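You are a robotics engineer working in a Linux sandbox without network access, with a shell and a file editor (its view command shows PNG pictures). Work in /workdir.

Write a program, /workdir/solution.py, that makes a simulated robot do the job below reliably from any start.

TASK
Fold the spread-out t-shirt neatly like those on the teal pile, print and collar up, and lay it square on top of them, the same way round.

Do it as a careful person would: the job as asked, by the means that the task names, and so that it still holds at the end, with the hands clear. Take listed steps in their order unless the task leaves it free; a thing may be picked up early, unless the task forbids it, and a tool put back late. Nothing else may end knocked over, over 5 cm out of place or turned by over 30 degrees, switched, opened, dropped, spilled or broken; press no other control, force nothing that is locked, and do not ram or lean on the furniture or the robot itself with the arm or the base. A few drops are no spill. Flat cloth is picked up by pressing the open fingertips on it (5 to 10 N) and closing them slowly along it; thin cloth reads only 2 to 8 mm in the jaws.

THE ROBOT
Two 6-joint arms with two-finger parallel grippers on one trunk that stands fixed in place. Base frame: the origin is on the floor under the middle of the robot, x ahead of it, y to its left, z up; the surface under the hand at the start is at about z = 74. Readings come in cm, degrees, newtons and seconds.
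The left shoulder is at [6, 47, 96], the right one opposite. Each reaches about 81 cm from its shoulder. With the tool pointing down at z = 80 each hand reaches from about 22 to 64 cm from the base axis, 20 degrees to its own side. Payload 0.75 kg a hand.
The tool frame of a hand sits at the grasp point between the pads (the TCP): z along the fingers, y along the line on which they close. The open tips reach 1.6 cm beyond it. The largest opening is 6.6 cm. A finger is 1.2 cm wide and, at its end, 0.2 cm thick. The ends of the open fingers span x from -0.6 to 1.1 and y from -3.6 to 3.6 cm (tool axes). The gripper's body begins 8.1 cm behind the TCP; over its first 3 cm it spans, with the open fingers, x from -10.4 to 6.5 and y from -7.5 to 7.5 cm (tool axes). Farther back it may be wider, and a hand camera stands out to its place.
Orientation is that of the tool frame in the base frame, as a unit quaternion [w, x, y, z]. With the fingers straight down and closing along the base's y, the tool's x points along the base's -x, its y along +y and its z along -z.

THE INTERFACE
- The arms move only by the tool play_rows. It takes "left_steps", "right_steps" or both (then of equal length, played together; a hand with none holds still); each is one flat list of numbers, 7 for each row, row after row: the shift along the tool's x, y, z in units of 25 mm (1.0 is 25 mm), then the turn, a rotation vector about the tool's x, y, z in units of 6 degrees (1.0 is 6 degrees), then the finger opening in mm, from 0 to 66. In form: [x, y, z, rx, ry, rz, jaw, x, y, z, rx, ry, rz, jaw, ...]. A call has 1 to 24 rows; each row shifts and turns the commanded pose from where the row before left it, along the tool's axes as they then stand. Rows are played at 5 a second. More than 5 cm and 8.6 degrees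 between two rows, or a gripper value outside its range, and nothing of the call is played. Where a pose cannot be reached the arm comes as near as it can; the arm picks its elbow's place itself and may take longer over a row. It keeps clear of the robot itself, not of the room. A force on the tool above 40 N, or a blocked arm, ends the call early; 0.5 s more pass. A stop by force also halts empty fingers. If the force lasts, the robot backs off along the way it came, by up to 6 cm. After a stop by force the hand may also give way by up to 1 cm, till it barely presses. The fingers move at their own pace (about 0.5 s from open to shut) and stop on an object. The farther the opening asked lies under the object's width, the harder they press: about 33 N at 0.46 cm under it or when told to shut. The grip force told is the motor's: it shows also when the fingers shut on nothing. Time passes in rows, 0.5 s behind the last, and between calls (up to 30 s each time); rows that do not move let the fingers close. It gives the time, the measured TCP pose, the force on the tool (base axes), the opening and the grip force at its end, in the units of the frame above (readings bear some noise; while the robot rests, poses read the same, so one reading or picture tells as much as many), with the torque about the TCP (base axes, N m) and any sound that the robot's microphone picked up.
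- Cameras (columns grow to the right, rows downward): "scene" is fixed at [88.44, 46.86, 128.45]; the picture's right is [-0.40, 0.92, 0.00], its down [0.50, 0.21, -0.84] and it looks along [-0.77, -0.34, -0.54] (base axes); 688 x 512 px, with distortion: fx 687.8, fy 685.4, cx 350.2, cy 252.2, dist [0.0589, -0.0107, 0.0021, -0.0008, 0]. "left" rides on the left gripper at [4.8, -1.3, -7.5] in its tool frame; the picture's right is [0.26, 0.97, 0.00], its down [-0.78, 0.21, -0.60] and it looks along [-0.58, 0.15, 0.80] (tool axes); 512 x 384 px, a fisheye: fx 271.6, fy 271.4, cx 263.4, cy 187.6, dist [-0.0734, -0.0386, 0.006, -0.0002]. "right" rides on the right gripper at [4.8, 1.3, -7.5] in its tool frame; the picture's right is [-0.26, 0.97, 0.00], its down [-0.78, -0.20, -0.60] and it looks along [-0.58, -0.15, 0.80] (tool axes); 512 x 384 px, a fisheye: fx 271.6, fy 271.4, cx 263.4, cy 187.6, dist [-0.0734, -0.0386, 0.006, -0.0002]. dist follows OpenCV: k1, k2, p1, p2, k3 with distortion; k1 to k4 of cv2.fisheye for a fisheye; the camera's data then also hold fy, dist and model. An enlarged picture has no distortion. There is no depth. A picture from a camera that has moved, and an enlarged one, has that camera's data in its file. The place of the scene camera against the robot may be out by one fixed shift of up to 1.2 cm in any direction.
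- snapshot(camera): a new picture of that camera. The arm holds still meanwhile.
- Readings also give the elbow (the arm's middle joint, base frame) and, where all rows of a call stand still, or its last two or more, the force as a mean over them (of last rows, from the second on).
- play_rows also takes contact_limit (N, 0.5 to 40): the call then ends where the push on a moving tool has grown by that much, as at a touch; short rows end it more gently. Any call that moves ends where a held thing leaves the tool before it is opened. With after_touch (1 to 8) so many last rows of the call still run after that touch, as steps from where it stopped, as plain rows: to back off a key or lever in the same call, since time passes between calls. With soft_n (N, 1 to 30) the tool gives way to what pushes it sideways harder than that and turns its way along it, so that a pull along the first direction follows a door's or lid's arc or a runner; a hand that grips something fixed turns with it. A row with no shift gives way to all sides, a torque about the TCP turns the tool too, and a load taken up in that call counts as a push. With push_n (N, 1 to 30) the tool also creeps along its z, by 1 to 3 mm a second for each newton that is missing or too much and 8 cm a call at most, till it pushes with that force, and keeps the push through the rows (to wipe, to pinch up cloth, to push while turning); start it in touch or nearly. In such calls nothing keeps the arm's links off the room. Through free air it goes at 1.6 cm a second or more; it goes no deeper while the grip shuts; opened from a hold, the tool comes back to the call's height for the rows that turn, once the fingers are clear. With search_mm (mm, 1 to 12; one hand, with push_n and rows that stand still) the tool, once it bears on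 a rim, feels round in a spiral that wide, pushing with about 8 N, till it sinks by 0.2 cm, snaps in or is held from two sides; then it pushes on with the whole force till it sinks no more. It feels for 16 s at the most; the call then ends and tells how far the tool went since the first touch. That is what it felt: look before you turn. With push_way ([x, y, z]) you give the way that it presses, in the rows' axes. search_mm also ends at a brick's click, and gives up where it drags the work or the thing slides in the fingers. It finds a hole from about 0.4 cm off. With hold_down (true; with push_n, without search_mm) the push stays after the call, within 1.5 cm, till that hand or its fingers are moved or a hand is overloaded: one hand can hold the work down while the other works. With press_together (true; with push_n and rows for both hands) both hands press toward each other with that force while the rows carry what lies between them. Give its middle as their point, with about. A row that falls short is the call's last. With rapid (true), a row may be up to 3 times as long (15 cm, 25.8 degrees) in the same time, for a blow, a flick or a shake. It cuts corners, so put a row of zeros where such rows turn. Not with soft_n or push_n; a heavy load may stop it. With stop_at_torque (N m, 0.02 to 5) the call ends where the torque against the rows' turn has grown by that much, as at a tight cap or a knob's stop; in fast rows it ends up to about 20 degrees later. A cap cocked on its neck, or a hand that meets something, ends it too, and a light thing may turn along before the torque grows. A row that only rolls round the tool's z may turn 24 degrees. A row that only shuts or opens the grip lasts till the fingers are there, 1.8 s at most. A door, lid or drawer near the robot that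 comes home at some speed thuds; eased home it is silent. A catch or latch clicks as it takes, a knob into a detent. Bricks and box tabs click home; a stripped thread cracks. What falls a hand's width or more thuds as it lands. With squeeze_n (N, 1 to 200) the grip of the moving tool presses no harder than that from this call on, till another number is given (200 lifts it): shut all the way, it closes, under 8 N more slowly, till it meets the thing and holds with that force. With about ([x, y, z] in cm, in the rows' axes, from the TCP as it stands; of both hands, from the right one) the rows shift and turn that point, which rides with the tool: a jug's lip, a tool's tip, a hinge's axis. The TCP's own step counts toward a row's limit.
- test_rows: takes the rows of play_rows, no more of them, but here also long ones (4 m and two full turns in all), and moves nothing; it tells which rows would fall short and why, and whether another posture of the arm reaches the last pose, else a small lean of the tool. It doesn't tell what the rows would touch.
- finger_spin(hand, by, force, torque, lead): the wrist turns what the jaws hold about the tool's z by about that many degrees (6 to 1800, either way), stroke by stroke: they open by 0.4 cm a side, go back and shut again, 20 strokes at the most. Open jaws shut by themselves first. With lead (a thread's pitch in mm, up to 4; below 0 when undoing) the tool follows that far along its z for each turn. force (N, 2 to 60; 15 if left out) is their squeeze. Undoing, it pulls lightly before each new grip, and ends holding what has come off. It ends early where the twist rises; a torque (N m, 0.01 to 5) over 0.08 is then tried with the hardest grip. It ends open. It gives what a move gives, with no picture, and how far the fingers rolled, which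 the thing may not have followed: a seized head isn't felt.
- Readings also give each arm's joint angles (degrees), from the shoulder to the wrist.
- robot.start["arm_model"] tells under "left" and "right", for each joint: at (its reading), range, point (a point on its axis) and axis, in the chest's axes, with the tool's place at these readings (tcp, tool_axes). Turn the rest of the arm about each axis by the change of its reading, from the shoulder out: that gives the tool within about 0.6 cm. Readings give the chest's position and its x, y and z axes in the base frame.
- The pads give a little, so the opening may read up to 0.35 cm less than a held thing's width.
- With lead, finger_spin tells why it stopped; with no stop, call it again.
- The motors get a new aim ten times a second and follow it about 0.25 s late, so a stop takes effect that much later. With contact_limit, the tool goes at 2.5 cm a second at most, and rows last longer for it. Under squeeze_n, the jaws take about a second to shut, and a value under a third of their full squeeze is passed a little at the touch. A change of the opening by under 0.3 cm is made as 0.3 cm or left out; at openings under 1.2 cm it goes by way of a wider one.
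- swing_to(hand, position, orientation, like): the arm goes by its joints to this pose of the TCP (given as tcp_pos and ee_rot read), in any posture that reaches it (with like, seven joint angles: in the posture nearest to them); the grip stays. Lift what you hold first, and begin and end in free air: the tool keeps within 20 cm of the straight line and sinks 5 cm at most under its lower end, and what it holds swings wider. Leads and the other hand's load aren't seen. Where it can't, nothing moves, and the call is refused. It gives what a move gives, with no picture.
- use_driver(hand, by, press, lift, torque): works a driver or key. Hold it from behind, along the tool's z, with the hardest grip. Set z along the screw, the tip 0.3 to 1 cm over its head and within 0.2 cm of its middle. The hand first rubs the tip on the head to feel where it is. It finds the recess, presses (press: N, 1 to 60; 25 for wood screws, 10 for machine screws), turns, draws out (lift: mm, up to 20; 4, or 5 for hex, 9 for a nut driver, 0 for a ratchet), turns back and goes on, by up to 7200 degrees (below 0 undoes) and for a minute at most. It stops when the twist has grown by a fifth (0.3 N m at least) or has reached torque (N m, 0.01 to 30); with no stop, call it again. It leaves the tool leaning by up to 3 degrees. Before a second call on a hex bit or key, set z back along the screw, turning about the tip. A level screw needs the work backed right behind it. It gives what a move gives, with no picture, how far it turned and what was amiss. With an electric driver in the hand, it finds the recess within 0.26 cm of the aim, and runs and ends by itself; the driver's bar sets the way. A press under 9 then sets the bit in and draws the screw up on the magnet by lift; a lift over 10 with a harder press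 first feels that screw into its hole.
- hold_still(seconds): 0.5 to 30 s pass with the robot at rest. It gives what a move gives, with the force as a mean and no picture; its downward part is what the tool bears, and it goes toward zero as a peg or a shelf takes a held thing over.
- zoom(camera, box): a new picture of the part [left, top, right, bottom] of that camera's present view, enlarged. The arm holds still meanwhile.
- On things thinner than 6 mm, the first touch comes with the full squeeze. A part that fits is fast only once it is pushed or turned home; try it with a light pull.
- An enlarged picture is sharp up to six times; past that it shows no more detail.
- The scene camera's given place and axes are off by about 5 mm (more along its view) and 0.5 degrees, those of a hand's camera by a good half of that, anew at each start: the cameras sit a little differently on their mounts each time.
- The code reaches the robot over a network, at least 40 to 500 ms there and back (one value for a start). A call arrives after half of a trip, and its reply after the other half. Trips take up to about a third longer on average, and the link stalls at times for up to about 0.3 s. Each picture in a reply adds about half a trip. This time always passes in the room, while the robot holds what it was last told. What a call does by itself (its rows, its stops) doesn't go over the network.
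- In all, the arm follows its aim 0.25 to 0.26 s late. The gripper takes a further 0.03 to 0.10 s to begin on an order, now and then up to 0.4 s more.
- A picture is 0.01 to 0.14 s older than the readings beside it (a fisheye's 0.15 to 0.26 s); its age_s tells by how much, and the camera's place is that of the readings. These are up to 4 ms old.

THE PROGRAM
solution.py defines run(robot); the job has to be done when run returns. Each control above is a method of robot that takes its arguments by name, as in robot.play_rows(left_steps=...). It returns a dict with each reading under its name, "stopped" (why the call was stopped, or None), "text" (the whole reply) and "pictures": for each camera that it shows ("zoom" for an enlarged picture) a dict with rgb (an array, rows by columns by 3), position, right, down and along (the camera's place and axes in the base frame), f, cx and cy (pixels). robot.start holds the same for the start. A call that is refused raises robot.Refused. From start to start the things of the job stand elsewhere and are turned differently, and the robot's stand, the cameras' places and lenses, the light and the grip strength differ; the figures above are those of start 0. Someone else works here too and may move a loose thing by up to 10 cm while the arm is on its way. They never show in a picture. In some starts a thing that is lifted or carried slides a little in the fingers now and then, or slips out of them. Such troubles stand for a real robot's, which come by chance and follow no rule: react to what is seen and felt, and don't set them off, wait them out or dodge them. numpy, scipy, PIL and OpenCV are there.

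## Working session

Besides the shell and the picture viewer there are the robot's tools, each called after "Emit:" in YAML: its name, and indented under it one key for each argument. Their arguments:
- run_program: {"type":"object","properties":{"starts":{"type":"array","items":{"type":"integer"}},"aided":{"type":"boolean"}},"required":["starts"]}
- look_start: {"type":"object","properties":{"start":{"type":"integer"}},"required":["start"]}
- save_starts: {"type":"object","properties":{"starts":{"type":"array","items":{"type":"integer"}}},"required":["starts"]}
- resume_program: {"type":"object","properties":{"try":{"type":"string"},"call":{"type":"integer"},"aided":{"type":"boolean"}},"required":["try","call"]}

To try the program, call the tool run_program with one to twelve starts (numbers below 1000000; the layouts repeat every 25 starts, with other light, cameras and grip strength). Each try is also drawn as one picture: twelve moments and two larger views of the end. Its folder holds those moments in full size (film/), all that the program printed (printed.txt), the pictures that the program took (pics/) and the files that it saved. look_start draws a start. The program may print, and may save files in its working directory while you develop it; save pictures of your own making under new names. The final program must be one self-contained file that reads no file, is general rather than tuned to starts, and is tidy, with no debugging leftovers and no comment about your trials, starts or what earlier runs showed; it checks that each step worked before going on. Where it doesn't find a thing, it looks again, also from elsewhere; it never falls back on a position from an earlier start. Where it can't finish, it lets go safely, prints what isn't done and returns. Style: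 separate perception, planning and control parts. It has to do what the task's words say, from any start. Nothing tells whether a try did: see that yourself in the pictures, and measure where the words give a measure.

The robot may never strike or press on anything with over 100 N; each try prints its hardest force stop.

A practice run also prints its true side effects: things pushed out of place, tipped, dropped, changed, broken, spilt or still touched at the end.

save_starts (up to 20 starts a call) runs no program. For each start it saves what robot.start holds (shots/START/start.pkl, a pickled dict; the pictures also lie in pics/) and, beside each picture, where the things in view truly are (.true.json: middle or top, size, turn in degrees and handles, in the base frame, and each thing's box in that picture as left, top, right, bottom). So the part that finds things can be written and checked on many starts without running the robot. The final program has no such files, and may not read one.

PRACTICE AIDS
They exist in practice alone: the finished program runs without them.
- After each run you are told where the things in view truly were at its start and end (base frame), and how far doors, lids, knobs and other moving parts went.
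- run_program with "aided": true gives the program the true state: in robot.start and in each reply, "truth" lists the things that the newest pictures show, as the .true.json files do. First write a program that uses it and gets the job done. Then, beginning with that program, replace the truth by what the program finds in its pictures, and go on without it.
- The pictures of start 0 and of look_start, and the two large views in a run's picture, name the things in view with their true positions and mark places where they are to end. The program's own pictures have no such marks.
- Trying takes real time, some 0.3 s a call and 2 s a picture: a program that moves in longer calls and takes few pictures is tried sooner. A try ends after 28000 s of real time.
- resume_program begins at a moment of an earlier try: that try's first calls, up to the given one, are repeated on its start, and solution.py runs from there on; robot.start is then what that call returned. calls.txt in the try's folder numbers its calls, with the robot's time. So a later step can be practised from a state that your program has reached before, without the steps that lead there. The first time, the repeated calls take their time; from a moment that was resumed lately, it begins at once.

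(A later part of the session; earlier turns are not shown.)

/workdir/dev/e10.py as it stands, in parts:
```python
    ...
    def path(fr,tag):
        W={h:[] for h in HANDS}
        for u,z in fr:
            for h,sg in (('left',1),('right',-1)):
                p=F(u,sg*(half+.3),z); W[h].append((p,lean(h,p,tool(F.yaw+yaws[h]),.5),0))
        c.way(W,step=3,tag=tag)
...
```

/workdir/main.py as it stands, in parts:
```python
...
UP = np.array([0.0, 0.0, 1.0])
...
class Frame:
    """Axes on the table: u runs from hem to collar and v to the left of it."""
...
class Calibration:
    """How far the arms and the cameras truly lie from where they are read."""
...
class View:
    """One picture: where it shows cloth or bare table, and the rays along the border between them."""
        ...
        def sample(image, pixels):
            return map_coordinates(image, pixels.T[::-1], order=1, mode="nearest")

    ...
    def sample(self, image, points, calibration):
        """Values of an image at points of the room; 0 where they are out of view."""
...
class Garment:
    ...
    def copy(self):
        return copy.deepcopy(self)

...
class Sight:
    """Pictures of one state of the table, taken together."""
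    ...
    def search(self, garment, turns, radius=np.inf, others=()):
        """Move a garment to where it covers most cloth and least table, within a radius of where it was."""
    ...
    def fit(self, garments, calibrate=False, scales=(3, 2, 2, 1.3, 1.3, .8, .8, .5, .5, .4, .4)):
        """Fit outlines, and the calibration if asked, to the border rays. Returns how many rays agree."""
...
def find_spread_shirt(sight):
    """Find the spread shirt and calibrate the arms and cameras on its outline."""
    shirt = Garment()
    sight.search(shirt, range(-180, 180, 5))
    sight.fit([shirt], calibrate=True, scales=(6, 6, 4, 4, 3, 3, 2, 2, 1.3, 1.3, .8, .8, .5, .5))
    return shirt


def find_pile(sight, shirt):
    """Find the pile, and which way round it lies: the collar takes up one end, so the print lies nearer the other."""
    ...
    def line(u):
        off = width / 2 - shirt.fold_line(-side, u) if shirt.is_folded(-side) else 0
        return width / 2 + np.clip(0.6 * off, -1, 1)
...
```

View /workdir/pics/s041a.png

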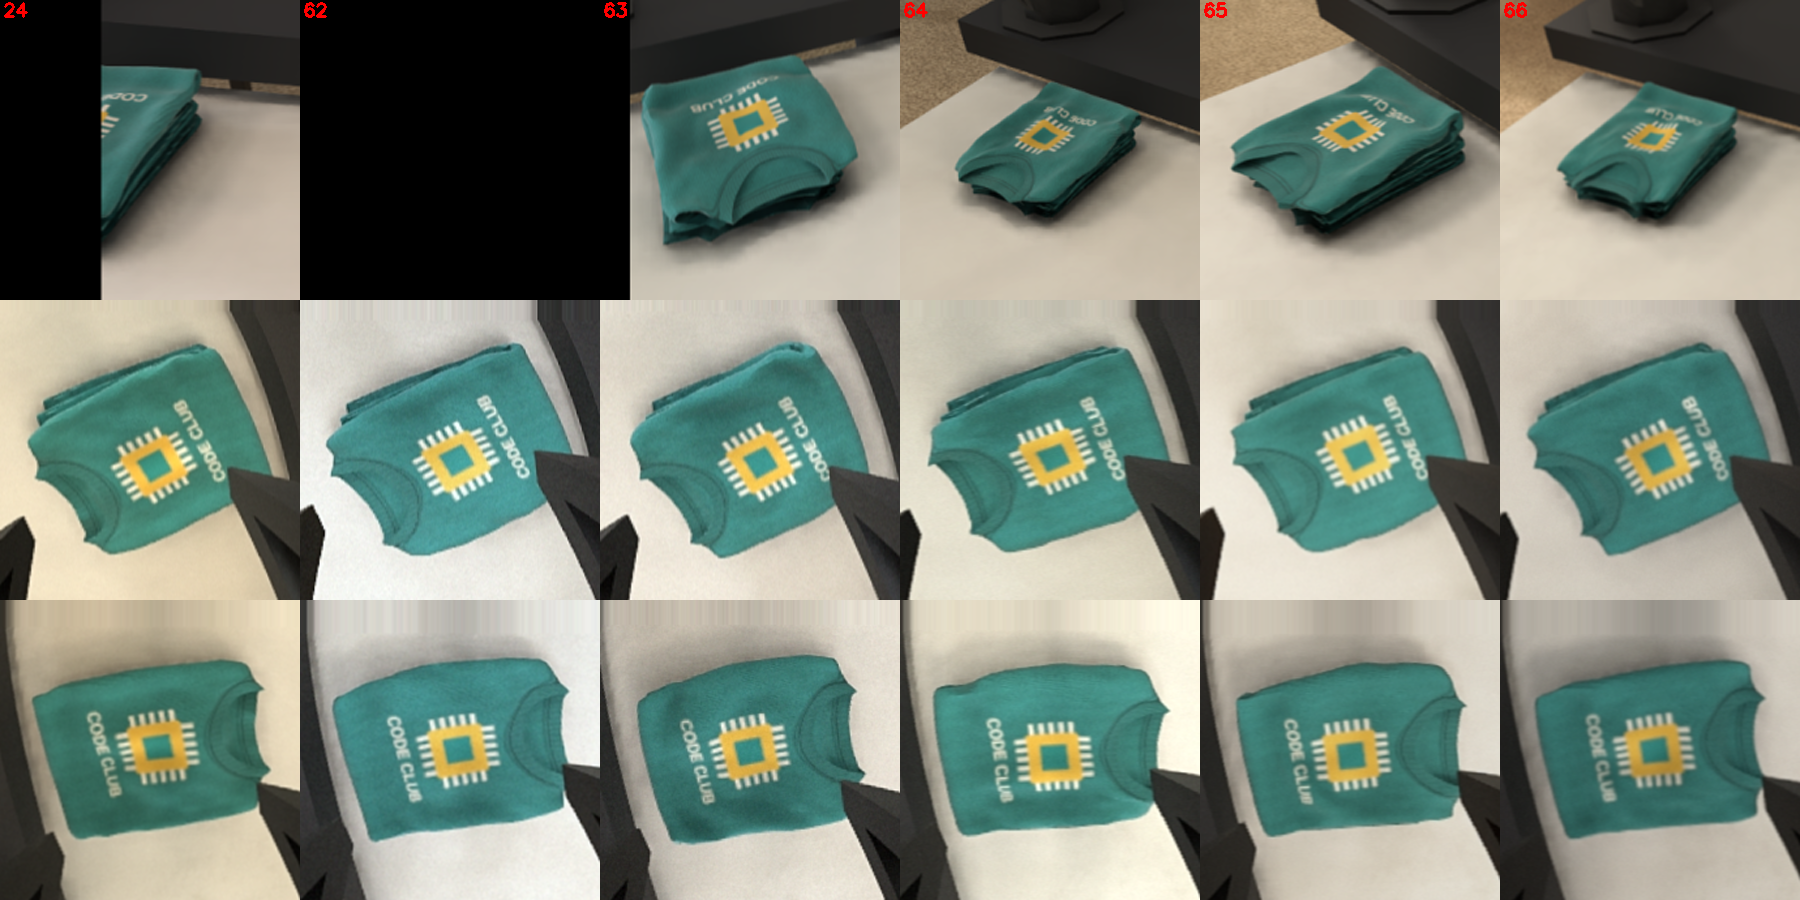

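View /workdir/pics/s041b.png

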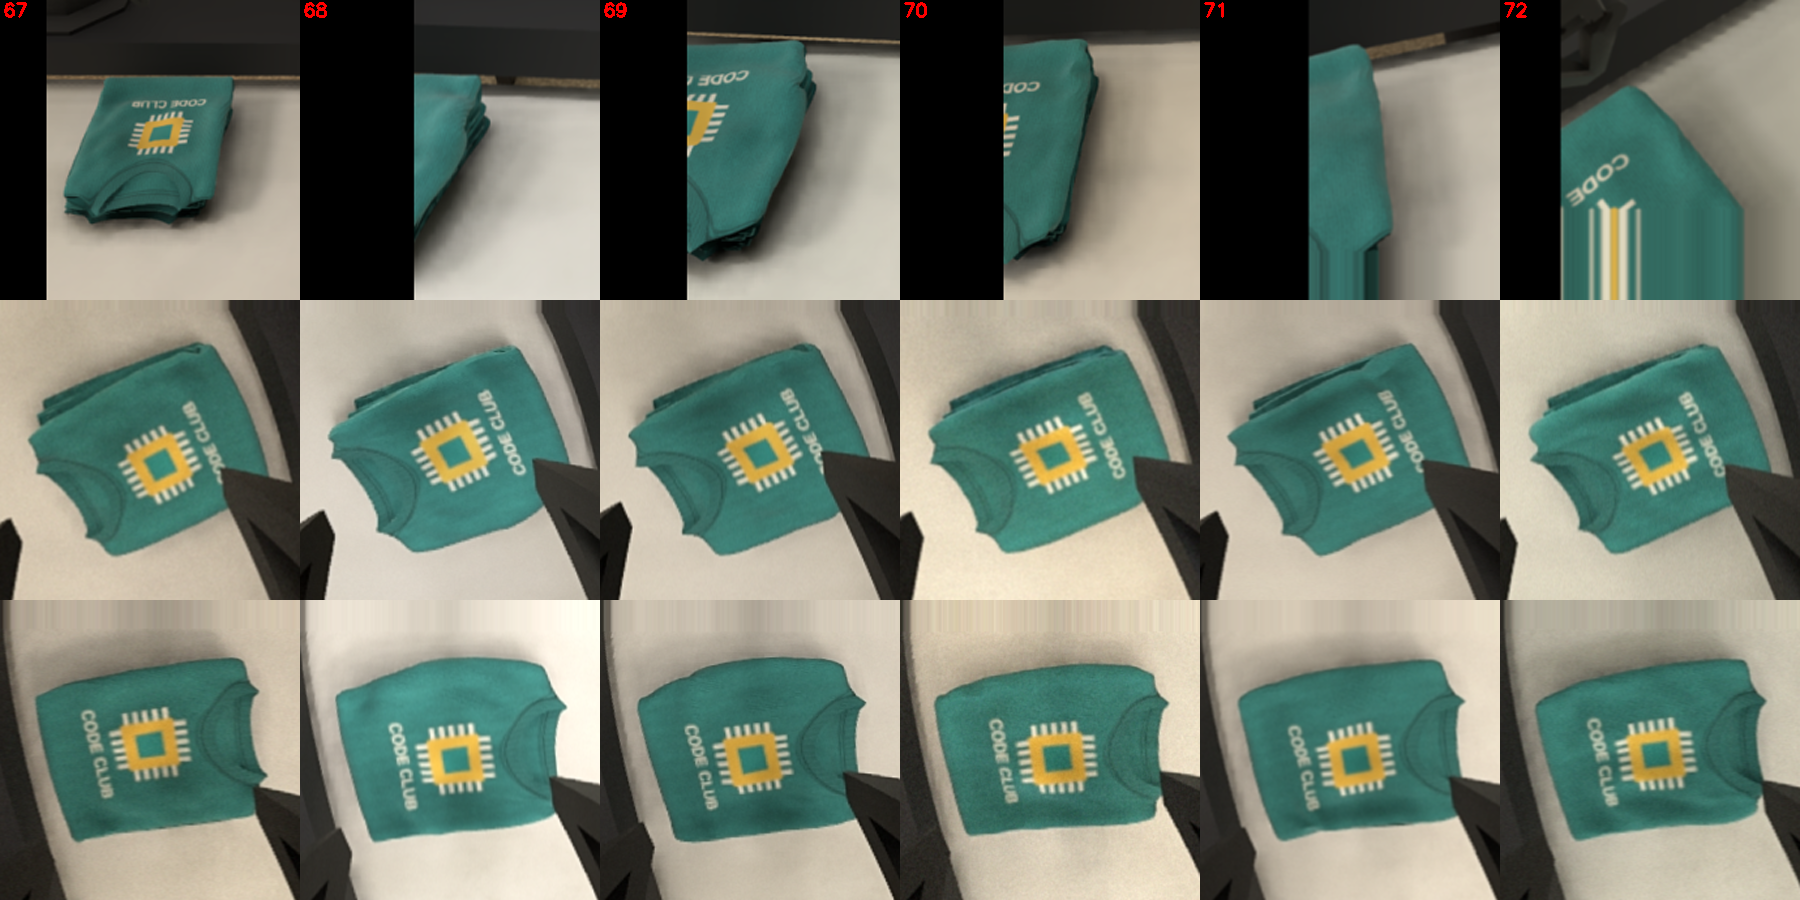

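```bash
cd /workdir && cat dev/pk.py | head -60; cat runs/041_start24/pics/002_left.json; echo; ls runs/041_start24/pics | tail -30; cat runs/041_start24/printed.txt; head -20 runs/041_start24/calls.txt
```

```text
"""pk.py run starts: strip, package and final pile, large"""
import sys
src=open('/workdir/dev/rv.py').read().split("if __name__")[0]; exec(src)
res=float(sys.argv[3]) if len(sys.argv)>3 else .1; rows=[]
for s in sys.argv[2].split(','):
    st,rec=load(sys.argv[1],s); S=rec['states']; tags=[x[0] for x in S]
    if 'final' not in tags: continue
    f=tags.index('final'); l=len(tags)-1-tags[::-1].index('lifted'); ims=[]
    for i in (l-1,l+1,f):
        tag,n,gv,pv,c,T=S[i]; g=garment(pv if i==f else gv); F=Frame(g.middle,g.frame.yaw); R=15
        if i==l-1: F=Frame(g.frame(32,0),g.frame.yaw)
        z=g.top-.3+(1.5 if i==f else 0)
        im=mosaic([view(x) for x in rec["shots"][(n-2 if i==f else n-6):n]],calib(c),F,(-R,R),(-R,R),z,res)
        for q in F.local(g.outline(1.5)): cv2.circle(im,(int((R-q[1])/res),int((R-q[0])/res)),1,(0,0,255),-1)
        cv2.putText(im,f'{s}:{i} {tag}',(3,14),0,.5,(255,0,0),1); ims.append(im)
    rows.append(np.vstack(ims))
cv2.imwrite('/workdir/pics/s.png',np.hstack(rows))
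{"position": [39.68, 25.66, 106.96], "right": [-0.9059, 0.4233, 0.0051], "down": [0.3423, 0.7255, 0.5971], "along": [0.2491, 0.5428, -0.8022], "f": 271.6, "cx": 263.4, "cy": 187.6, "fy": 271.4, "dist": [-0.0734, -0.0386, 0.006, -0.0002], "model": "fisheye", "age_s": 0.176}
126_scene.json
126_scene.png
128_left.json
128_left.png
129_right.json
129_right.png
130_scene.json
130_scene.png
133_left.json
133_left.png
134_right.json
134_right.png
135_scene.json
135_scene.png
144_left.json
144_left.png
145_right.json
145_right.png
147_left.json
147_left.png
148_right.json
148_right.png
150_left.json
150_left.png
151_right.json
151_right.png
157_right.json
157_right.png
160_right.json
160_right.png
The shirt is folded and lies on the pile.
1 2.4 s play_rows
2 2.5 s snapshot
3 2.6 s snapshot
4 2.6 s snapshot
5 7.5 s play_rows
6 7.6 s snapshot
7 7.7 s snapshot
8 7.8 s snapshot
9 11.0 s play_rows
10 11.0 s snapshot
11 11.1 s snapshot
12 11.2 s snapshot
13 16.5 s play_rows
14 17.7 s play_rows
15 17.7 s snapshot
16 17.8 s snapshot
17 17.9 s snapshot
18 19.1 s play_rows
19 24.3 s play_rows
20 28.3 s play_rows
```

```bash
cd /workdir && cat > dev/meas.py <<'EOF'
"""meas.py run starts: edges of the laid shirt against the pile, from a final build's own pictures"""
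import sys, glob, json, re
sys.path.insert(0,'/workdir')
import cv2, numpy as np
from main import *
MOUNT={'left':([4.8,-1.3,-7.5],[[.26,.97,0],[-.78,.21,-.60],[-.58,.15,.80]]),
       'right':([4.8,1.3,-7.5],[[-.26,.97,0],[-.78,-.20,-.60],[-.58,-.15,.80]])}
def ortho(m):
    a,_,b=np.linalg.svd(m); return a@b
def load(p):
    d=json.load(open(p[:-4]+'.json')); d['rgb']=cv2.imread(p)[...,::-1]
    cam=re.search(r'_(left|right|scene)\.png',p).group(1); pose=None
    if cam in MOUNT:
        rot=ortho(np.array([d['right'],d['down'],d['along']]).T)@ortho(np.array(MOUNT[cam][1]).T).T
        pose=(np.array(d['position'])-rot@MOUNT[cam][0]+1.6*rot[:,2],rot)
    v=View(cam,d,pose); v.rgb=d['rgb']; return v
cols=[]; res=.1; R=16
for s in sys.argv[2].split(','):
    P=sorted(glob.glob(f'/workdir/runs/{sys.argv[1]}_start{s}/pics/*.png'))
    cal=Calibration(); sight=Sight([load(p) for p in P[:12]],cal)
    shirt=find_spread_shirt(sight); pile=find_pile(sight,shirt)
    sight.fit([shirt,pile],calibrate=True,scales=(1,.7,.5,.4,.3,.3,.3))
    box,L,W=pile.box(); F=Frame(box(L/2,0),box.yaw); z=pile.top+1.5
    views=[load(p) for p in P[-2:]]
    g=np.arange(-R,R,res); U,V=np.meshgrid(-g,-g,indexing='ij')
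    pts=F.origin+U.reshape(-1,1)*F.u+V.reshape(-1,1)*F.v+z*UP
    ims=[]; both=np.ones(U.shape,bool)
    for v in views:
        im=np.stack([v.sample(v.rgb[...,k].astype(np.float32),pts.copy(),cal).reshape(U.shape) for k in (2,1,0)],-1).astype(np.uint8).copy()
        both&=v.sample(v.labels,pts.copy(),cal).reshape(U.shape)>-0.3
        for d,c in ((0,(0,0,255)),(1.5,(0,200,255))):
            cv2.rectangle(im,(int((R-W/2-d)/res),int((R-L/2-d)/res)),(int((R+W/2+d)/res),int((R+L/2+d)/res)),c,1)
        cv2.putText(im,s,(3,14),0,.5,(255,0,0),1); ims.append(im)
    n,l=cv2.connectedComponents(cv2.morphologyEx(both.astype(np.uint8),cv2.MORPH_OPEN,np.ones((5,5),np.uint8))); m=l==l[len(g)//2,len(g)//2]
    rows=np.flatnonzero(np.abs(g)<L/2-3); cs=np.flatnonzero(np.abs(g)<W/2-3)
    def reach(line):
        c=len(line)//2
        a=np.flatnonzero(~line[:c][::-1]); b=np.flatnonzero(~line[c:])
        return (a[0]*res if len(a) else np.nan, b[0]*res if len(b) else np.nan)
    side=np.array([reach(m[r]) for r in rows])-W/2; end=np.array([reach(m[:,c]) for c in cs])-L/2
    f=lambda x:'%+.1f..%+.1f'%tuple(np.nanpercentile(x,(10,90)))
    print(s,'pile %.1fx%.1f top %.1f'%(L,W,pile.top),'| left',f(side[:,0]),'right',f(side[:,1]),'collar',f(end[:,0]),'fold',f(end[:,1]))
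    cols.append(np.vstack(ims))
h=(len(cols)+1)//2
rowsI=[np.hstack(cols[:h]),np.hstack(cols[h:]+[np.zeros_like(cols[0])]*(2*h-len(cols)))]
cv2.imwrite('/workdir/pics/s.png',np.vstack(rowsI))
EOF
time python3 dev/meas.py 041 24,62,63,64,65,66,67,68,69,70,71,72
```

```text
24 pile 21.8x17.4 top 77.5 | left -4.5..+0.4 right +0.1..+0.9 collar -1.1..-0.1 fold -5.7..+1.0
62 pile 22.2x17.3 top 78.0 | left +0.5..+1.1 right +0.2..+0.6 collar -0.8..+0.2 fold +0.8..+1.2
63 pile 22.0x17.6 top 77.2 | left -5.0..+1.4 right +0.8..+1.2 collar -0.5..+0.6 fold -6.0..+0.2
64 pile 22.1x17.3 top 77.6 | left -4.1..+1.0 right -0.0..+0.5 collar -0.5..+0.4 fold -6.0..+1.4
65 pile 22.1x17.4 top 77.5 | left -5.0..+1.0 right -0.5..+0.1 collar -0.9..-0.1 fold -5.7..-1.3
66 pile 21.9x17.4 top 77.7 | left +0.4..+0.7 right -0.4..+0.2 collar -1.5..-0.6 fold +1.1..+1.3
67 pile 21.7x17.3 top 77.5 | left -3.7..+1.1 right -0.1..+0.1 collar -1.5..-0.6 fold -5.0..+1.3
68 pile 22.3x17.4 top 77.4 | left +0.3..+1.4 right +0.5..+1.2 collar -0.4..+0.5 fold -1.9..-0.1
69 pile 21.9x17.2 top 77.5 | left +0.4..+1.5 right +0.8..+1.2 collar -0.7..+0.4 fold -5.6..+0.3
70 pile 22.0x17.2 top 77.7 | left +0.3..+0.7 right -0.0..+0.7 collar -0.6..+0.3 fold +0.6..+0.6
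71 pile 21.8x17.4 top 77.4 | left -5.9..+0.7 right +0.0..+0.4 collar -0.5..-0.0 fold -5.9..+0.4
72 pile 21.9x17.5 top 77.8 | left -4.6..+0.8 right -0.0..+0.4 collar -1.2..-0.4 fold -5.7..+0.8
real	0m27.378s
user	0m45.973s
sys	0m0.263s
```

View /workdir/pics/s.png

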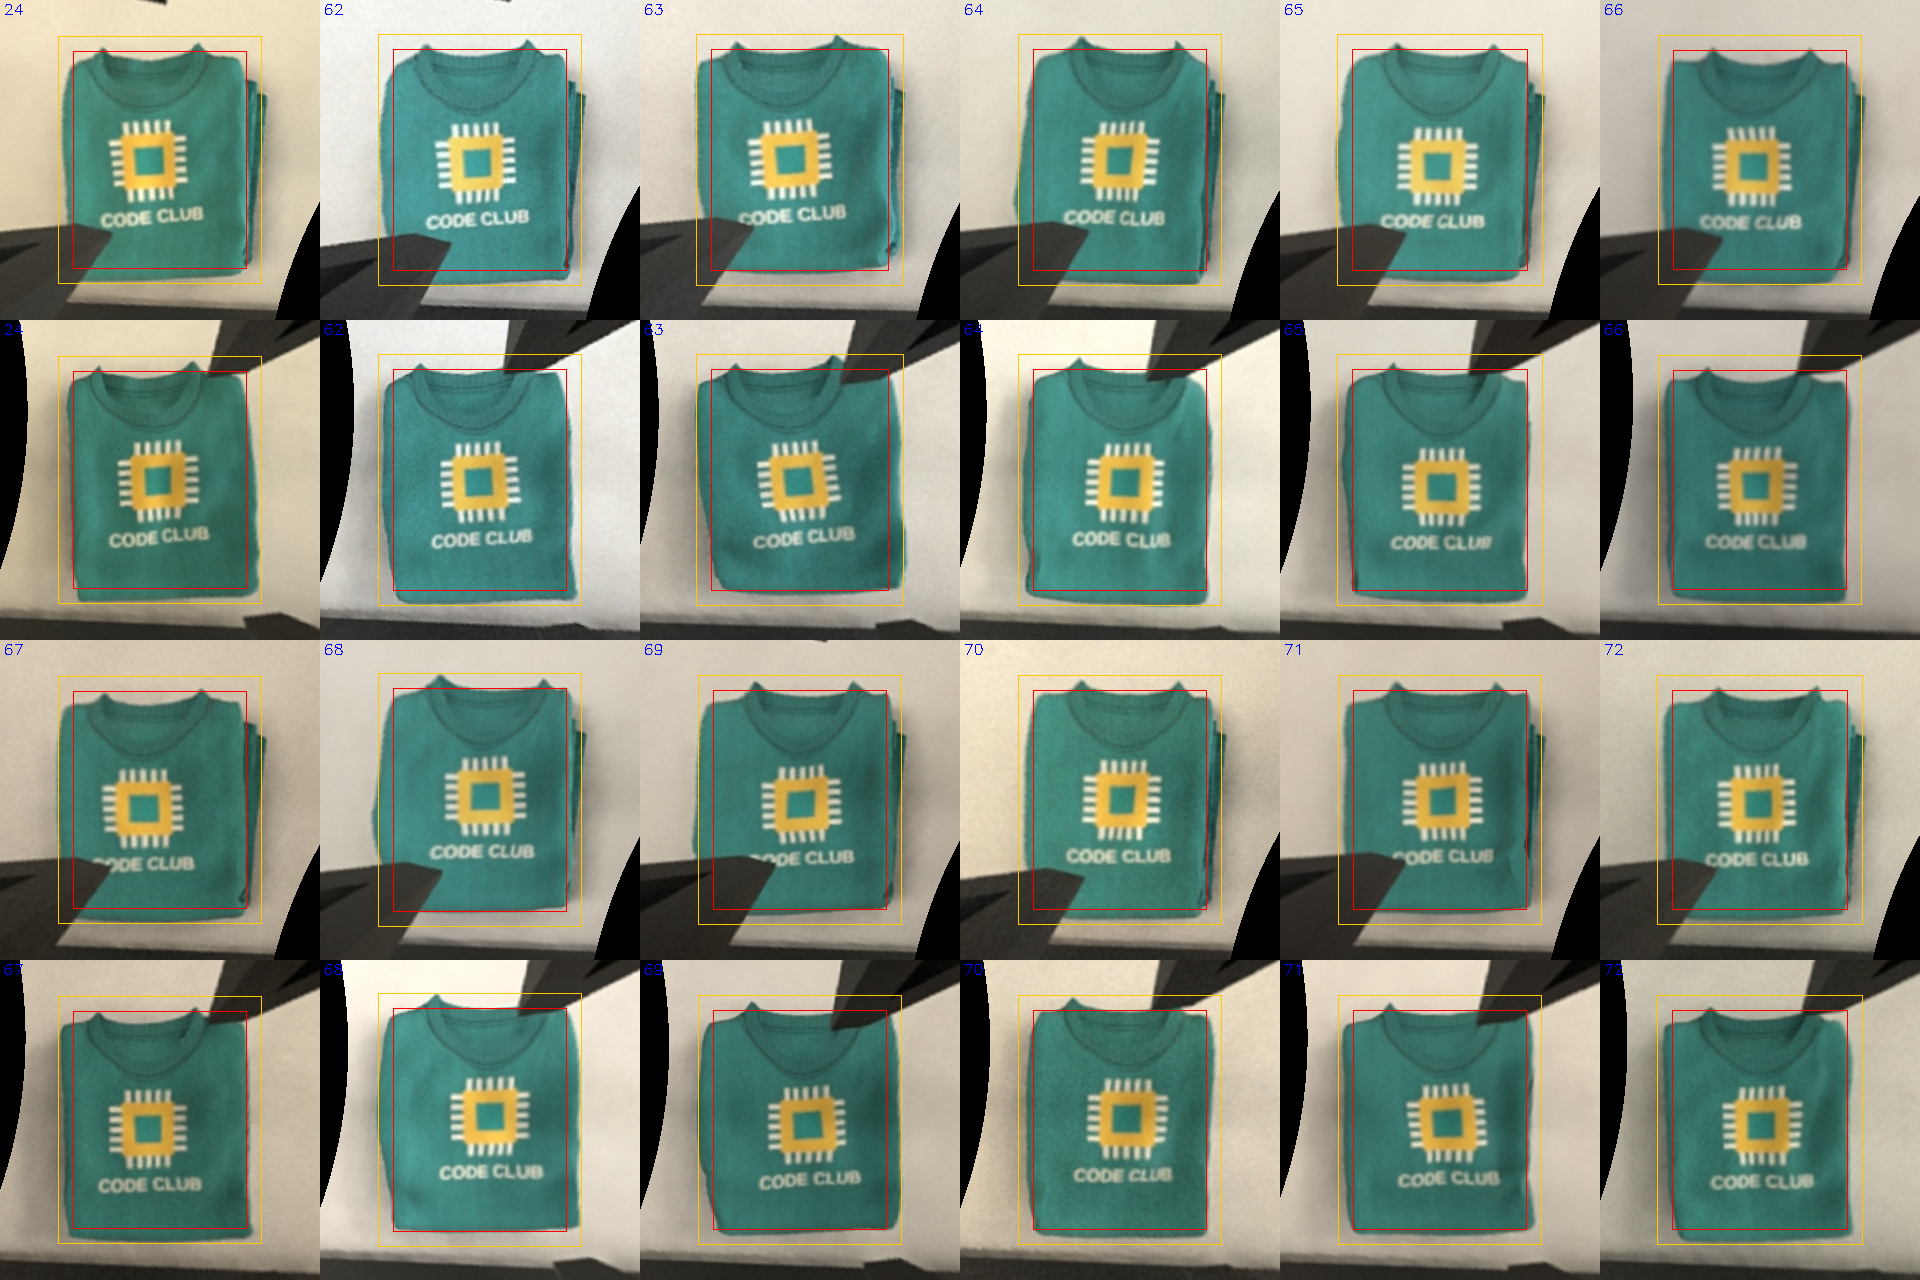

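Emit:
run_program:
  starts: [500000,123401,77702,9003,640004,31305,880006,4207,250008,71009,999910,15811]

```text
start 500000: the program ran to its end; ended at 205 s after 144 calls; force stops 0; side effects: none; picture: runs/042_start500000/film.png
truly, at the start (base frame, cm): spread teal t-shirt middle [47.7, 17.6, 74.2], its own corners (two of the hem, then the upper outer ends) [[27.3, -2.3, 74.2], [22.4, 30.6, 74.2], [55.3, 44.2, 74.3], [62.8, -5.7, 74.3]], the middle of its top edge [67.8, 20.6, 74.2], 100% lying open; folded teal t-shirt middle [38.1, -22.5, 77.1], turned -89.0 degrees; folded teal t-shirt middle [38.0, -23.3, 75.0], turned -91.0 degrees
truly, at the end (base frame, cm): spread teal t-shirt middle [36.7, -23.1, 79.3], its own corners (two of the hem, then the upper outer ends) [[43.8, -21.9, 78.8], [43.9, -27.3, 79.1], [40.9, -17.2, 80.1], [40.6, -28.0, 79.1]], the middle of its top edge [49.2, -22.2, 78.3], 29% lying open; folded teal t-shirt middle [38.1, -22.5, 77.1], turned -89.0 degrees; folded teal t-shirt middle [38.0, -23.3, 75.0], turned -91.0 degrees
The shirt is folded and lies on the pile.

start 123401: the program ran to its end; ended at 222 s after 144 calls; force stops 0; side effects: none; picture: runs/042_start123401/film.png
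truly, at the start (base frame, cm): spread teal t-shirt middle [44.8, 14.3, 74.2], its own corners (two of the hem, then the upper outer ends) [[22.1, -2.9, 74.2], [21.2, 30.4, 74.2], [55.6, 39.8, 74.3], [57.0, -10.6, 74.3]], the middle of its top edge [65.1, 14.8, 74.2], 100% lying open; folded teal t-shirt middle [33.1, -27.5, 77.1], turned -89.0 degrees; folded teal t-shirt middle [33.0, -28.3, 75.0], turned -91.0 degrees
truly, at the end (base frame, cm): spread teal t-shirt middle [31.3, -27.3, 79.4], its own corners (two of the hem, then the upper outer ends) [[38.8, -25.6, 79.0], [38.5, -29.3, 79.0], [35.1, -20.7, 79.5], [33.4, -31.5, 79.0]], the middle of its top edge [43.7, -27.0, 78.3], 27% lying open; folded teal t-shirt middle [33.1, -27.5, 77.1], turned -89.0 degrees; folded teal t-shirt middle [33.0, -28.3, 75.0], turned -91.0 degrees
The shirt is folded and lies on the pile.

start 77702: the program ran to its end; ended at 182 s after 144 calls; force stops 0; side effects: none; picture: runs/042_start77702/film.png
truly, at the start (base frame, cm): spread teal t-shirt middle [49.1, 15.5, 74.2], its own corners (two of the hem, then the upper outer ends) [[29.5, -5.2, 74.2], [23.2, 27.5, 74.2], [55.7, 42.5, 74.3], [65.1, -7.1, 74.3]], the middle of its top edge [69.0, 19.3, 74.2], 100% lying open; folded teal t-shirt middle [33.1, -27.5, 77.1], turned -89.0 degrees; folded teal t-shirt middle [33.0, -28.3, 75.0], turned -91.0 degrees
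truly, at the end (base frame, cm): spread teal t-shirt middle [31.3, -26.9, 79.4], its own corners (two of the hem, then the upper outer ends) [[37.7, -25.4, 79.0], [38.3, -27.9, 79.2], [34.8, -20.4, 79.8], [34.6, -30.0, 79.0]], the middle of its top edge [43.9, -27.0, 78.3], 29% lying open; folded teal t-shirt middle [33.1, -27.5, 77.1], turned -89.0 degrees; folded teal t-shirt middle [33.0, -28.3, 75.0], turned -91.0 degrees
The shirt is folded and lies on the pile.

start 9003: the program ran to its end; ended at 184 s after 144 calls; force stops 0; side effects: none; picture: runs/042_start9003/film.png
truly, at the start (base frame, cm): spread teal t-shirt middle [41.2, 14.2, 74.2], its own corners (two of the hem, then the upper outer ends) [[17.9, -2.3, 74.2], [18.2, 31.0, 74.2], [52.9, 39.3, 74.3], [52.5, -11.1, 74.3]], the middle of its top edge [61.5, 14.0, 74.2], 100% lying open; folded teal t-shirt middle [33.1, -27.5, 77.1], turned -89.0 degrees; folded teal t-shirt middle [33.0, -28.3, 75.0], turned -91.0 degrees
truly, at the end (base frame, cm): spread teal t-shirt middle [31.1, -27.4, 79.3], its own corners (two of the hem, then the upper outer ends) [[38.5, -25.3, 79.1], [38.5, -29.6, 79.0], [35.0, -21.4, 79.5], [33.2, -31.2, 79.1]], the middle of its top edge [43.7, -27.1, 78.3], 29% lying open; folded teal t-shirt middle [33.1, -27.5, 77.1], turned -89.0 degrees; folded teal t-shirt middle [33.0, -28.3, 75.0], turned -91.0 degrees
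The shirt is folded and lies on the pile.

start 640004: the program ran to its end; ended at 184 s after 144 calls; force stops 0; side effects: none; picture: runs/042_start640004/film.png
truly, at the start (base frame, cm): spread teal t-shirt middle [49.2, 20.3, 74.2], its own corners (two of the hem, then the upper outer ends) [[29.4, -0.2, 74.2], [23.5, 32.6, 74.2], [56.0, 47.2, 74.3], [65.0, -2.5, 74.3]], the middle of its top edge [69.2, 23.9, 74.2], 100% lying open; folded teal t-shirt middle [38.1, -22.5, 77.1], turned -89.0 degrees; folded teal t-shirt middle [38.0, -23.3, 75.0], turned -91.0 degrees
truly, at the end (base frame, cm): spread teal t-shirt middle [36.5, -22.4, 79.3], its own corners (two of the hem, then the upper outer ends) [[44.2, -20.8, 79.1], [43.8, -25.4, 79.1], [41.2, -16.6, 79.5], [38.3, -26.3, 79.0]], the middle of its top edge [49.0, -21.3, 78.3], 30% lying open; folded teal t-shirt middle [38.1, -22.5, 77.1], turned -89.0 degrees; folded teal t-shirt middle [38.0, -23.3, 75.0], turned -91.0 degrees
The shirt is folded and lies on the pile.

start 31305: the program ran to its end; ended at 219 s after 144 calls; force stops 0; side effects: none; picture: runs/042_start31305/film.png
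truly, at the start (base frame, cm): spread teal t-shirt middle [44.2, 15.2, 74.2], its own corners (two of the hem, then the upper outer ends) [[20.1, 0.0, 74.2], [22.1, 33.2, 74.2], [57.2, 39.6, 74.3], [54.1, -10.7, 74.3]], the middle of its top edge [64.5, 13.9, 74.2], 100% lying open; folded teal t-shirt middle [33.1, -27.5, 77.1], turned -89.0 degrees; folded teal t-shirt middle [33.0, -28.3, 75.0], turned -91.0 degrees
truly, at the end (base frame, cm): spread teal t-shirt middle [31.5, -27.2, 79.3], its own corners (two of the hem, then the upper outer ends) [[39.3, -26.0, 79.2], [38.3, -28.9, 79.2], [35.6, -20.8, 79.6], [34.2, -31.7, 79.1]], the middle of its top edge [43.7, -26.8, 78.3], 28% lying open; folded teal t-shirt middle [33.1, -27.5, 77.1], turned -89.0 degrees; folded teal t-shirt middle [33.0, -28.3, 75.0], turned -91.0 degrees
The shirt is folded and lies on the pile.

start 880006: the program ran to its end; ended at 191 s after 144 calls; force stops 0; side effects: none; picture: runs/042_start880006/film.png
truly, at the start (base frame, cm): spread teal t-shirt middle [49.4, 21.9, 74.2], its own corners (two of the hem, then the upper outer ends) [[24.5, 8.1, 74.2], [28.4, 41.2, 74.2], [63.8, 45.7, 74.3], [57.8, -4.5, 74.3]], the middle of its top edge [69.5, 19.6, 74.2], 100% lying open; folded teal t-shirt middle [38.1, -22.5, 77.1], turned -89.0 degrees; folded teal t-shirt middle [38.0, -23.3, 75.0], turned -91.0 degrees
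truly, at the end (base frame, cm): spread teal t-shirt middle [36.0, -22.4, 79.4], its own corners (two of the hem, then the upper outer ends) [[44.1, -21.9, 79.1], [43.8, -25.2, 78.9], [40.0, -16.9, 79.7], [37.8, -25.7, 79.0]], the middle of its top edge [48.2, -22.5, 78.3], 28% lying open; folded teal t-shirt middle [38.1, -22.5, 77.1], turned -89.0 degrees; folded teal t-shirt middle [38.0, -23.3, 75.0], turned -91.0 degrees
The shirt is folded and lies on the pile.

start 4207: the program ran to its end; ended at 185 s after 144 calls; force stops 0; side effects: none; picture: runs/042_start4207/film.png
truly, at the start (base frame, cm): spread teal t-shirt middle [42.5, 13.4, 74.2], its own corners (two of the hem, then the upper outer ends) [[19.0, -2.7, 74.2], [19.8, 30.6, 74.2], [54.6, 38.3, 74.3], [53.4, -12.1, 74.3]], the middle of its top edge [62.8, 12.9, 74.2], 100% lying open; folded teal t-shirt middle [33.1, -27.5, 77.1], turned -89.0 degrees; folded teal t-shirt middle [33.0, -28.3, 75.0], turned -91.0 degrees
truly, at the end (base frame, cm): spread teal t-shirt middle [31.3, -27.2, 79.3], its own corners (two of the hem, then the upper outer ends) [[37.3, -25.1, 78.9], [37.9, -28.5, 79.1], [35.5, -21.2, 79.8], [35.2, -31.3, 79.0]], the middle of its top edge [44.2, -27.4, 78.3], 29% lying open; folded teal t-shirt middle [33.0, -27.5, 77.1], turned -89.0 degrees; folded teal t-shirt middle [33.0, -28.3, 75.0], turned -91.0 degrees
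The shirt is folded and lies on the pile.

start 250008: the program ran to its end; ended at 227 s after 144 calls; force stops 0; side effects: none; picture: runs/042_start250008/film.png
truly, at the start (base frame, cm): spread teal t-shirt middle [45.2, 12.0, 74.2], its own corners (two of the hem, then the upper outer ends) [[21.8, -4.3, 74.2], [22.3, 29.0, 74.2], [57.0, 37.1, 74.3], [56.3, -13.4, 74.3]], the middle of its top edge [65.5, 11.7, 74.2], 100% lying open; folded teal t-shirt middle [33.1, -27.5, 77.1], turned -89.0 degrees; folded teal t-shirt middle [33.0, -28.3, 75.0], turned -91.0 degrees
truly, at the end (base frame, cm): spread teal t-shirt middle [31.8, -27.1, 79.4], its own corners (two of the hem, then the upper outer ends) [[39.5, -25.7, 79.1], [40.0, -28.5, 79.1], [36.2, -21.3, 79.7], [34.8, -32.2, 79.0]], the middle of its top edge [43.6, -26.8, 78.3], 27% lying open; folded teal t-shirt middle [33.1, -27.5, 77.1], turned -89.0 degrees; folded teal t-shirt middle [33.0, -28.3, 75.0], turned -91.0 degrees
The shirt is folded and lies on the pile.

start 71009: the program ran to its end; ended at 214 s after 144 calls; force stops 0; side effects: none; picture: runs/042_start71009/film.png
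truly, at the start (base frame, cm): spread teal t-shirt middle [49.1, 20.3, 74.2], its own corners (two of the hem, then the upper outer ends) [[28.2, 0.9, 74.2], [24.1, 33.9, 74.2], [57.4, 46.7, 74.3], [63.6, -3.3, 74.3]], the middle of its top edge [69.2, 22.8, 74.2], 100% lying open; folded teal t-shirt middle [38.1, -22.5, 77.1], turned -89.0 degrees; folded teal t-shirt middle [38.0, -23.3, 75.0], turned -91.0 degrees
truly, at the end (base frame, cm): spread teal t-shirt middle [36.6, -22.9, 79.3], its own corners (two of the hem, then the upper outer ends) [[44.7, -20.9, 79.1], [44.0, -26.1, 79.3], [40.4, -17.3, 79.6], [37.6, -26.1, 78.9]], the middle of its top edge [48.3, -21.5, 78.3], 29% lying open; folded teal t-shirt middle [38.1, -22.5, 77.1], turned -89.0 degrees; folded teal t-shirt middle [38.0, -23.3, 75.0], turned -91.0 degrees
The shirt is folded and lies on the pile.

start 999910: the program ran to its end; ended at 249 s after 145 calls; force stops 0; side effects: none; picture: runs/042_start999910/film.png
truly, at the start (base frame, cm): spread teal t-shirt middle [43.5, 16.8, 74.2], its own corners (two of the hem, then the upper outer ends) [[18.9, 2.4, 74.2], [22.0, 35.6, 74.2], [57.3, 40.9, 74.3], [52.6, -9.4, 74.3]], the middle of its top edge [63.7, 14.9, 74.2], 100% lying open; folded teal t-shirt middle [33.1, -27.5, 77.1], turned -89.0 degrees; folded teal t-shirt middle [33.0, -28.3, 75.0], turned -91.0 degrees
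truly, at the end (base frame, cm): spread teal t-shirt middle [31.7, -27.2, 79.4], its own corners (two of the hem, then the upper outer ends) [[39.7, -26.2, 79.1], [38.5, -29.2, 79.2], [35.5, -25.0, 79.5], [30.3, -27.1, 78.6]], the middle of its top edge [43.9, -26.4, 78.3], 29% lying open; folded teal t-shirt middle [33.1, -27.5, 77.1], turned -89.0 degrees; folded teal t-shirt middle [33.0, -28.3, 75.0], turned -91.0 degrees
The shirt is folded and lies on the pile.

start 15811: the program ran to its end; ended at 261 s after 144 calls; force stops 0; side effects: none; picture: runs/042_start15811/film.png
truly, at the start (base frame, cm): spread teal t-shirt middle [43.7, 13.2, 74.2], its own corners (two of the hem, then the upper outer ends) [[21.4, -4.6, 74.2], [19.7, 28.7, 74.2], [53.9, 39.0, 74.3], [56.4, -11.4, 74.3]], the middle of its top edge [64.0, 14.2, 74.2], 100% lying open; folded teal t-shirt middle [33.1, -27.5, 77.1], turned -89.0 degrees; folded teal t-shirt middle [33.0, -28.3, 75.0], turned -91.0 degrees
truly, at the end (base frame, cm): spread teal t-shirt middle [30.9, -27.5, 79.3], its own corners (two of the hem, then the upper outer ends) [[37.4, -25.9, 79.0], [38.0, -29.4, 79.1], [35.2, -22.1, 79.7], [32.5, -30.0, 78.9]], the middle of its top edge [43.2, -26.2, 78.3], 29% lying open; folded teal t-shirt middle [33.1, -27.5, 77.1], turned -89.0 degrees; folded teal t-shirt middle [33.0, -28.3, 75.0], turned -91.0 degrees
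The shirt is folded and lies on the pile.
```

```bash
cd /workdir && python3 dev/meas.py 042 500000,123401,77702,9003,640004,31305,880006,4207,250008,71009,999910,15811 && diff main.py solution.py && cmp solution.py runs/042_start500000/solution.py && cmp solution.py runs/041_start24/solution.py && echo same; grep -nE "open\(|import os|pickle|truth|print\(" solution.py; grep -il "left the tool\|slid\|thud" runs/04[12]_*/calls.txt runs/04[12]_*/printed.txt
```

```text
500000 pile 22.4x17.6 top 77.5 | left -6.1..+0.3 right +0.6..+1.3 collar -0.5..+0.4 fold -6.7..+0.5
123401 pile 21.9x17.3 top 77.9 | left -5.4..+0.7 right -0.3..-0.1 collar -1.3..-0.7 fold -5.3..+1.3
77702 pile 21.9x17.3 top 78.0 | left -4.6..+1.7 right -0.3..+0.3 collar -0.9..+0.0 fold -5.9..+1.1
9003 pile 21.6x17.3 top 77.9 | left +0.6..+1.2 right +0.3..+0.7 collar -0.9..-0.1 fold +1.4..+1.6
640004 pile 22.3x17.7 top 77.5 | left -4.9..+1.0 right -0.1..+0.9 collar -0.6..+0.5 fold -6.1..+0.8
31305 pile 22.1x17.4 top 77.6 | left -5.0..+0.7 right -0.3..+0.1 collar -1.1..-0.2 fold -6.0..+1.0
880006 pile 21.9x17.5 top 77.7 | left -3.4..+0.9 right -0.0..+0.8 collar -1.4..-0.5 fold -5.0..+1.3
4207 pile 22.2x17.4 top 77.5 | left -5.4..+0.9 right +0.2..+0.7 collar -0.7..+0.2 fold -6.3..+1.3
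250008 pile 21.9x17.2 top 77.7 | left -4.4..+1.1 right -0.1..+0.2 collar -1.1..-0.2 fold -5.2..+0.7
71009 pile 22.2x17.6 top 77.3 | left -7.0..+0.7 right +0.6..+1.5 collar -1.4..-0.4 fold -5.5..+0.5
999910 pile 22.2x17.4 top 77.3 | left -4.0..+1.6 right +0.5..+1.0 collar -0.8..+0.3 fold -5.9..+0.4
15811 pile 22.2x17.2 top 77.8 | left -5.0..+1.2 right +0.1..+0.9 collar -1.5..-0.4 fold -5.7..+1.2
same
1240:            print(f"Stopped: {reason}. Not done: {', '.join(name for name, _ in steps[number:])}.")
1243:    print("The shirt is folded and lies on the pile.")
```

View /workdir/pics/s.png

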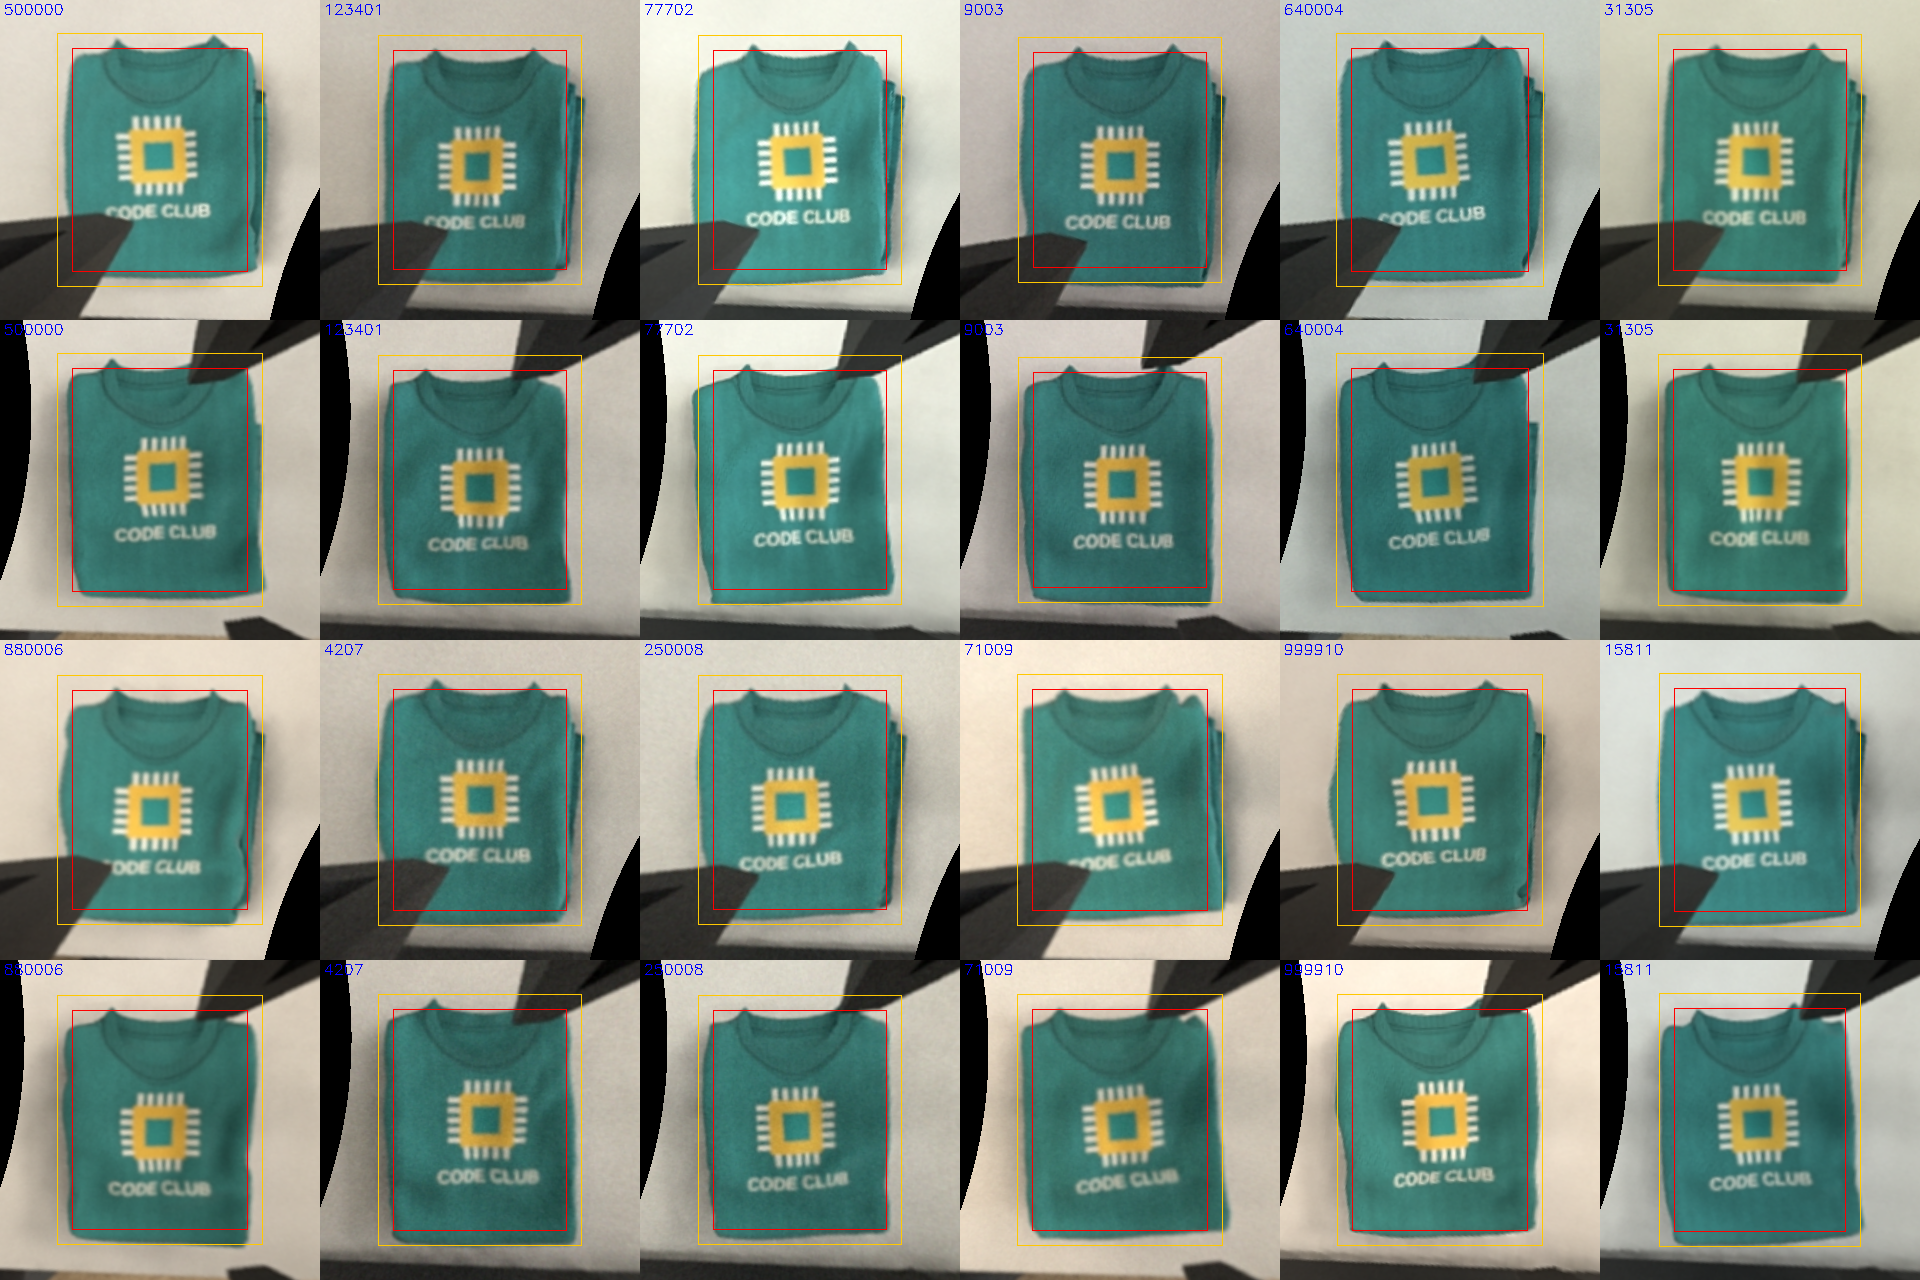

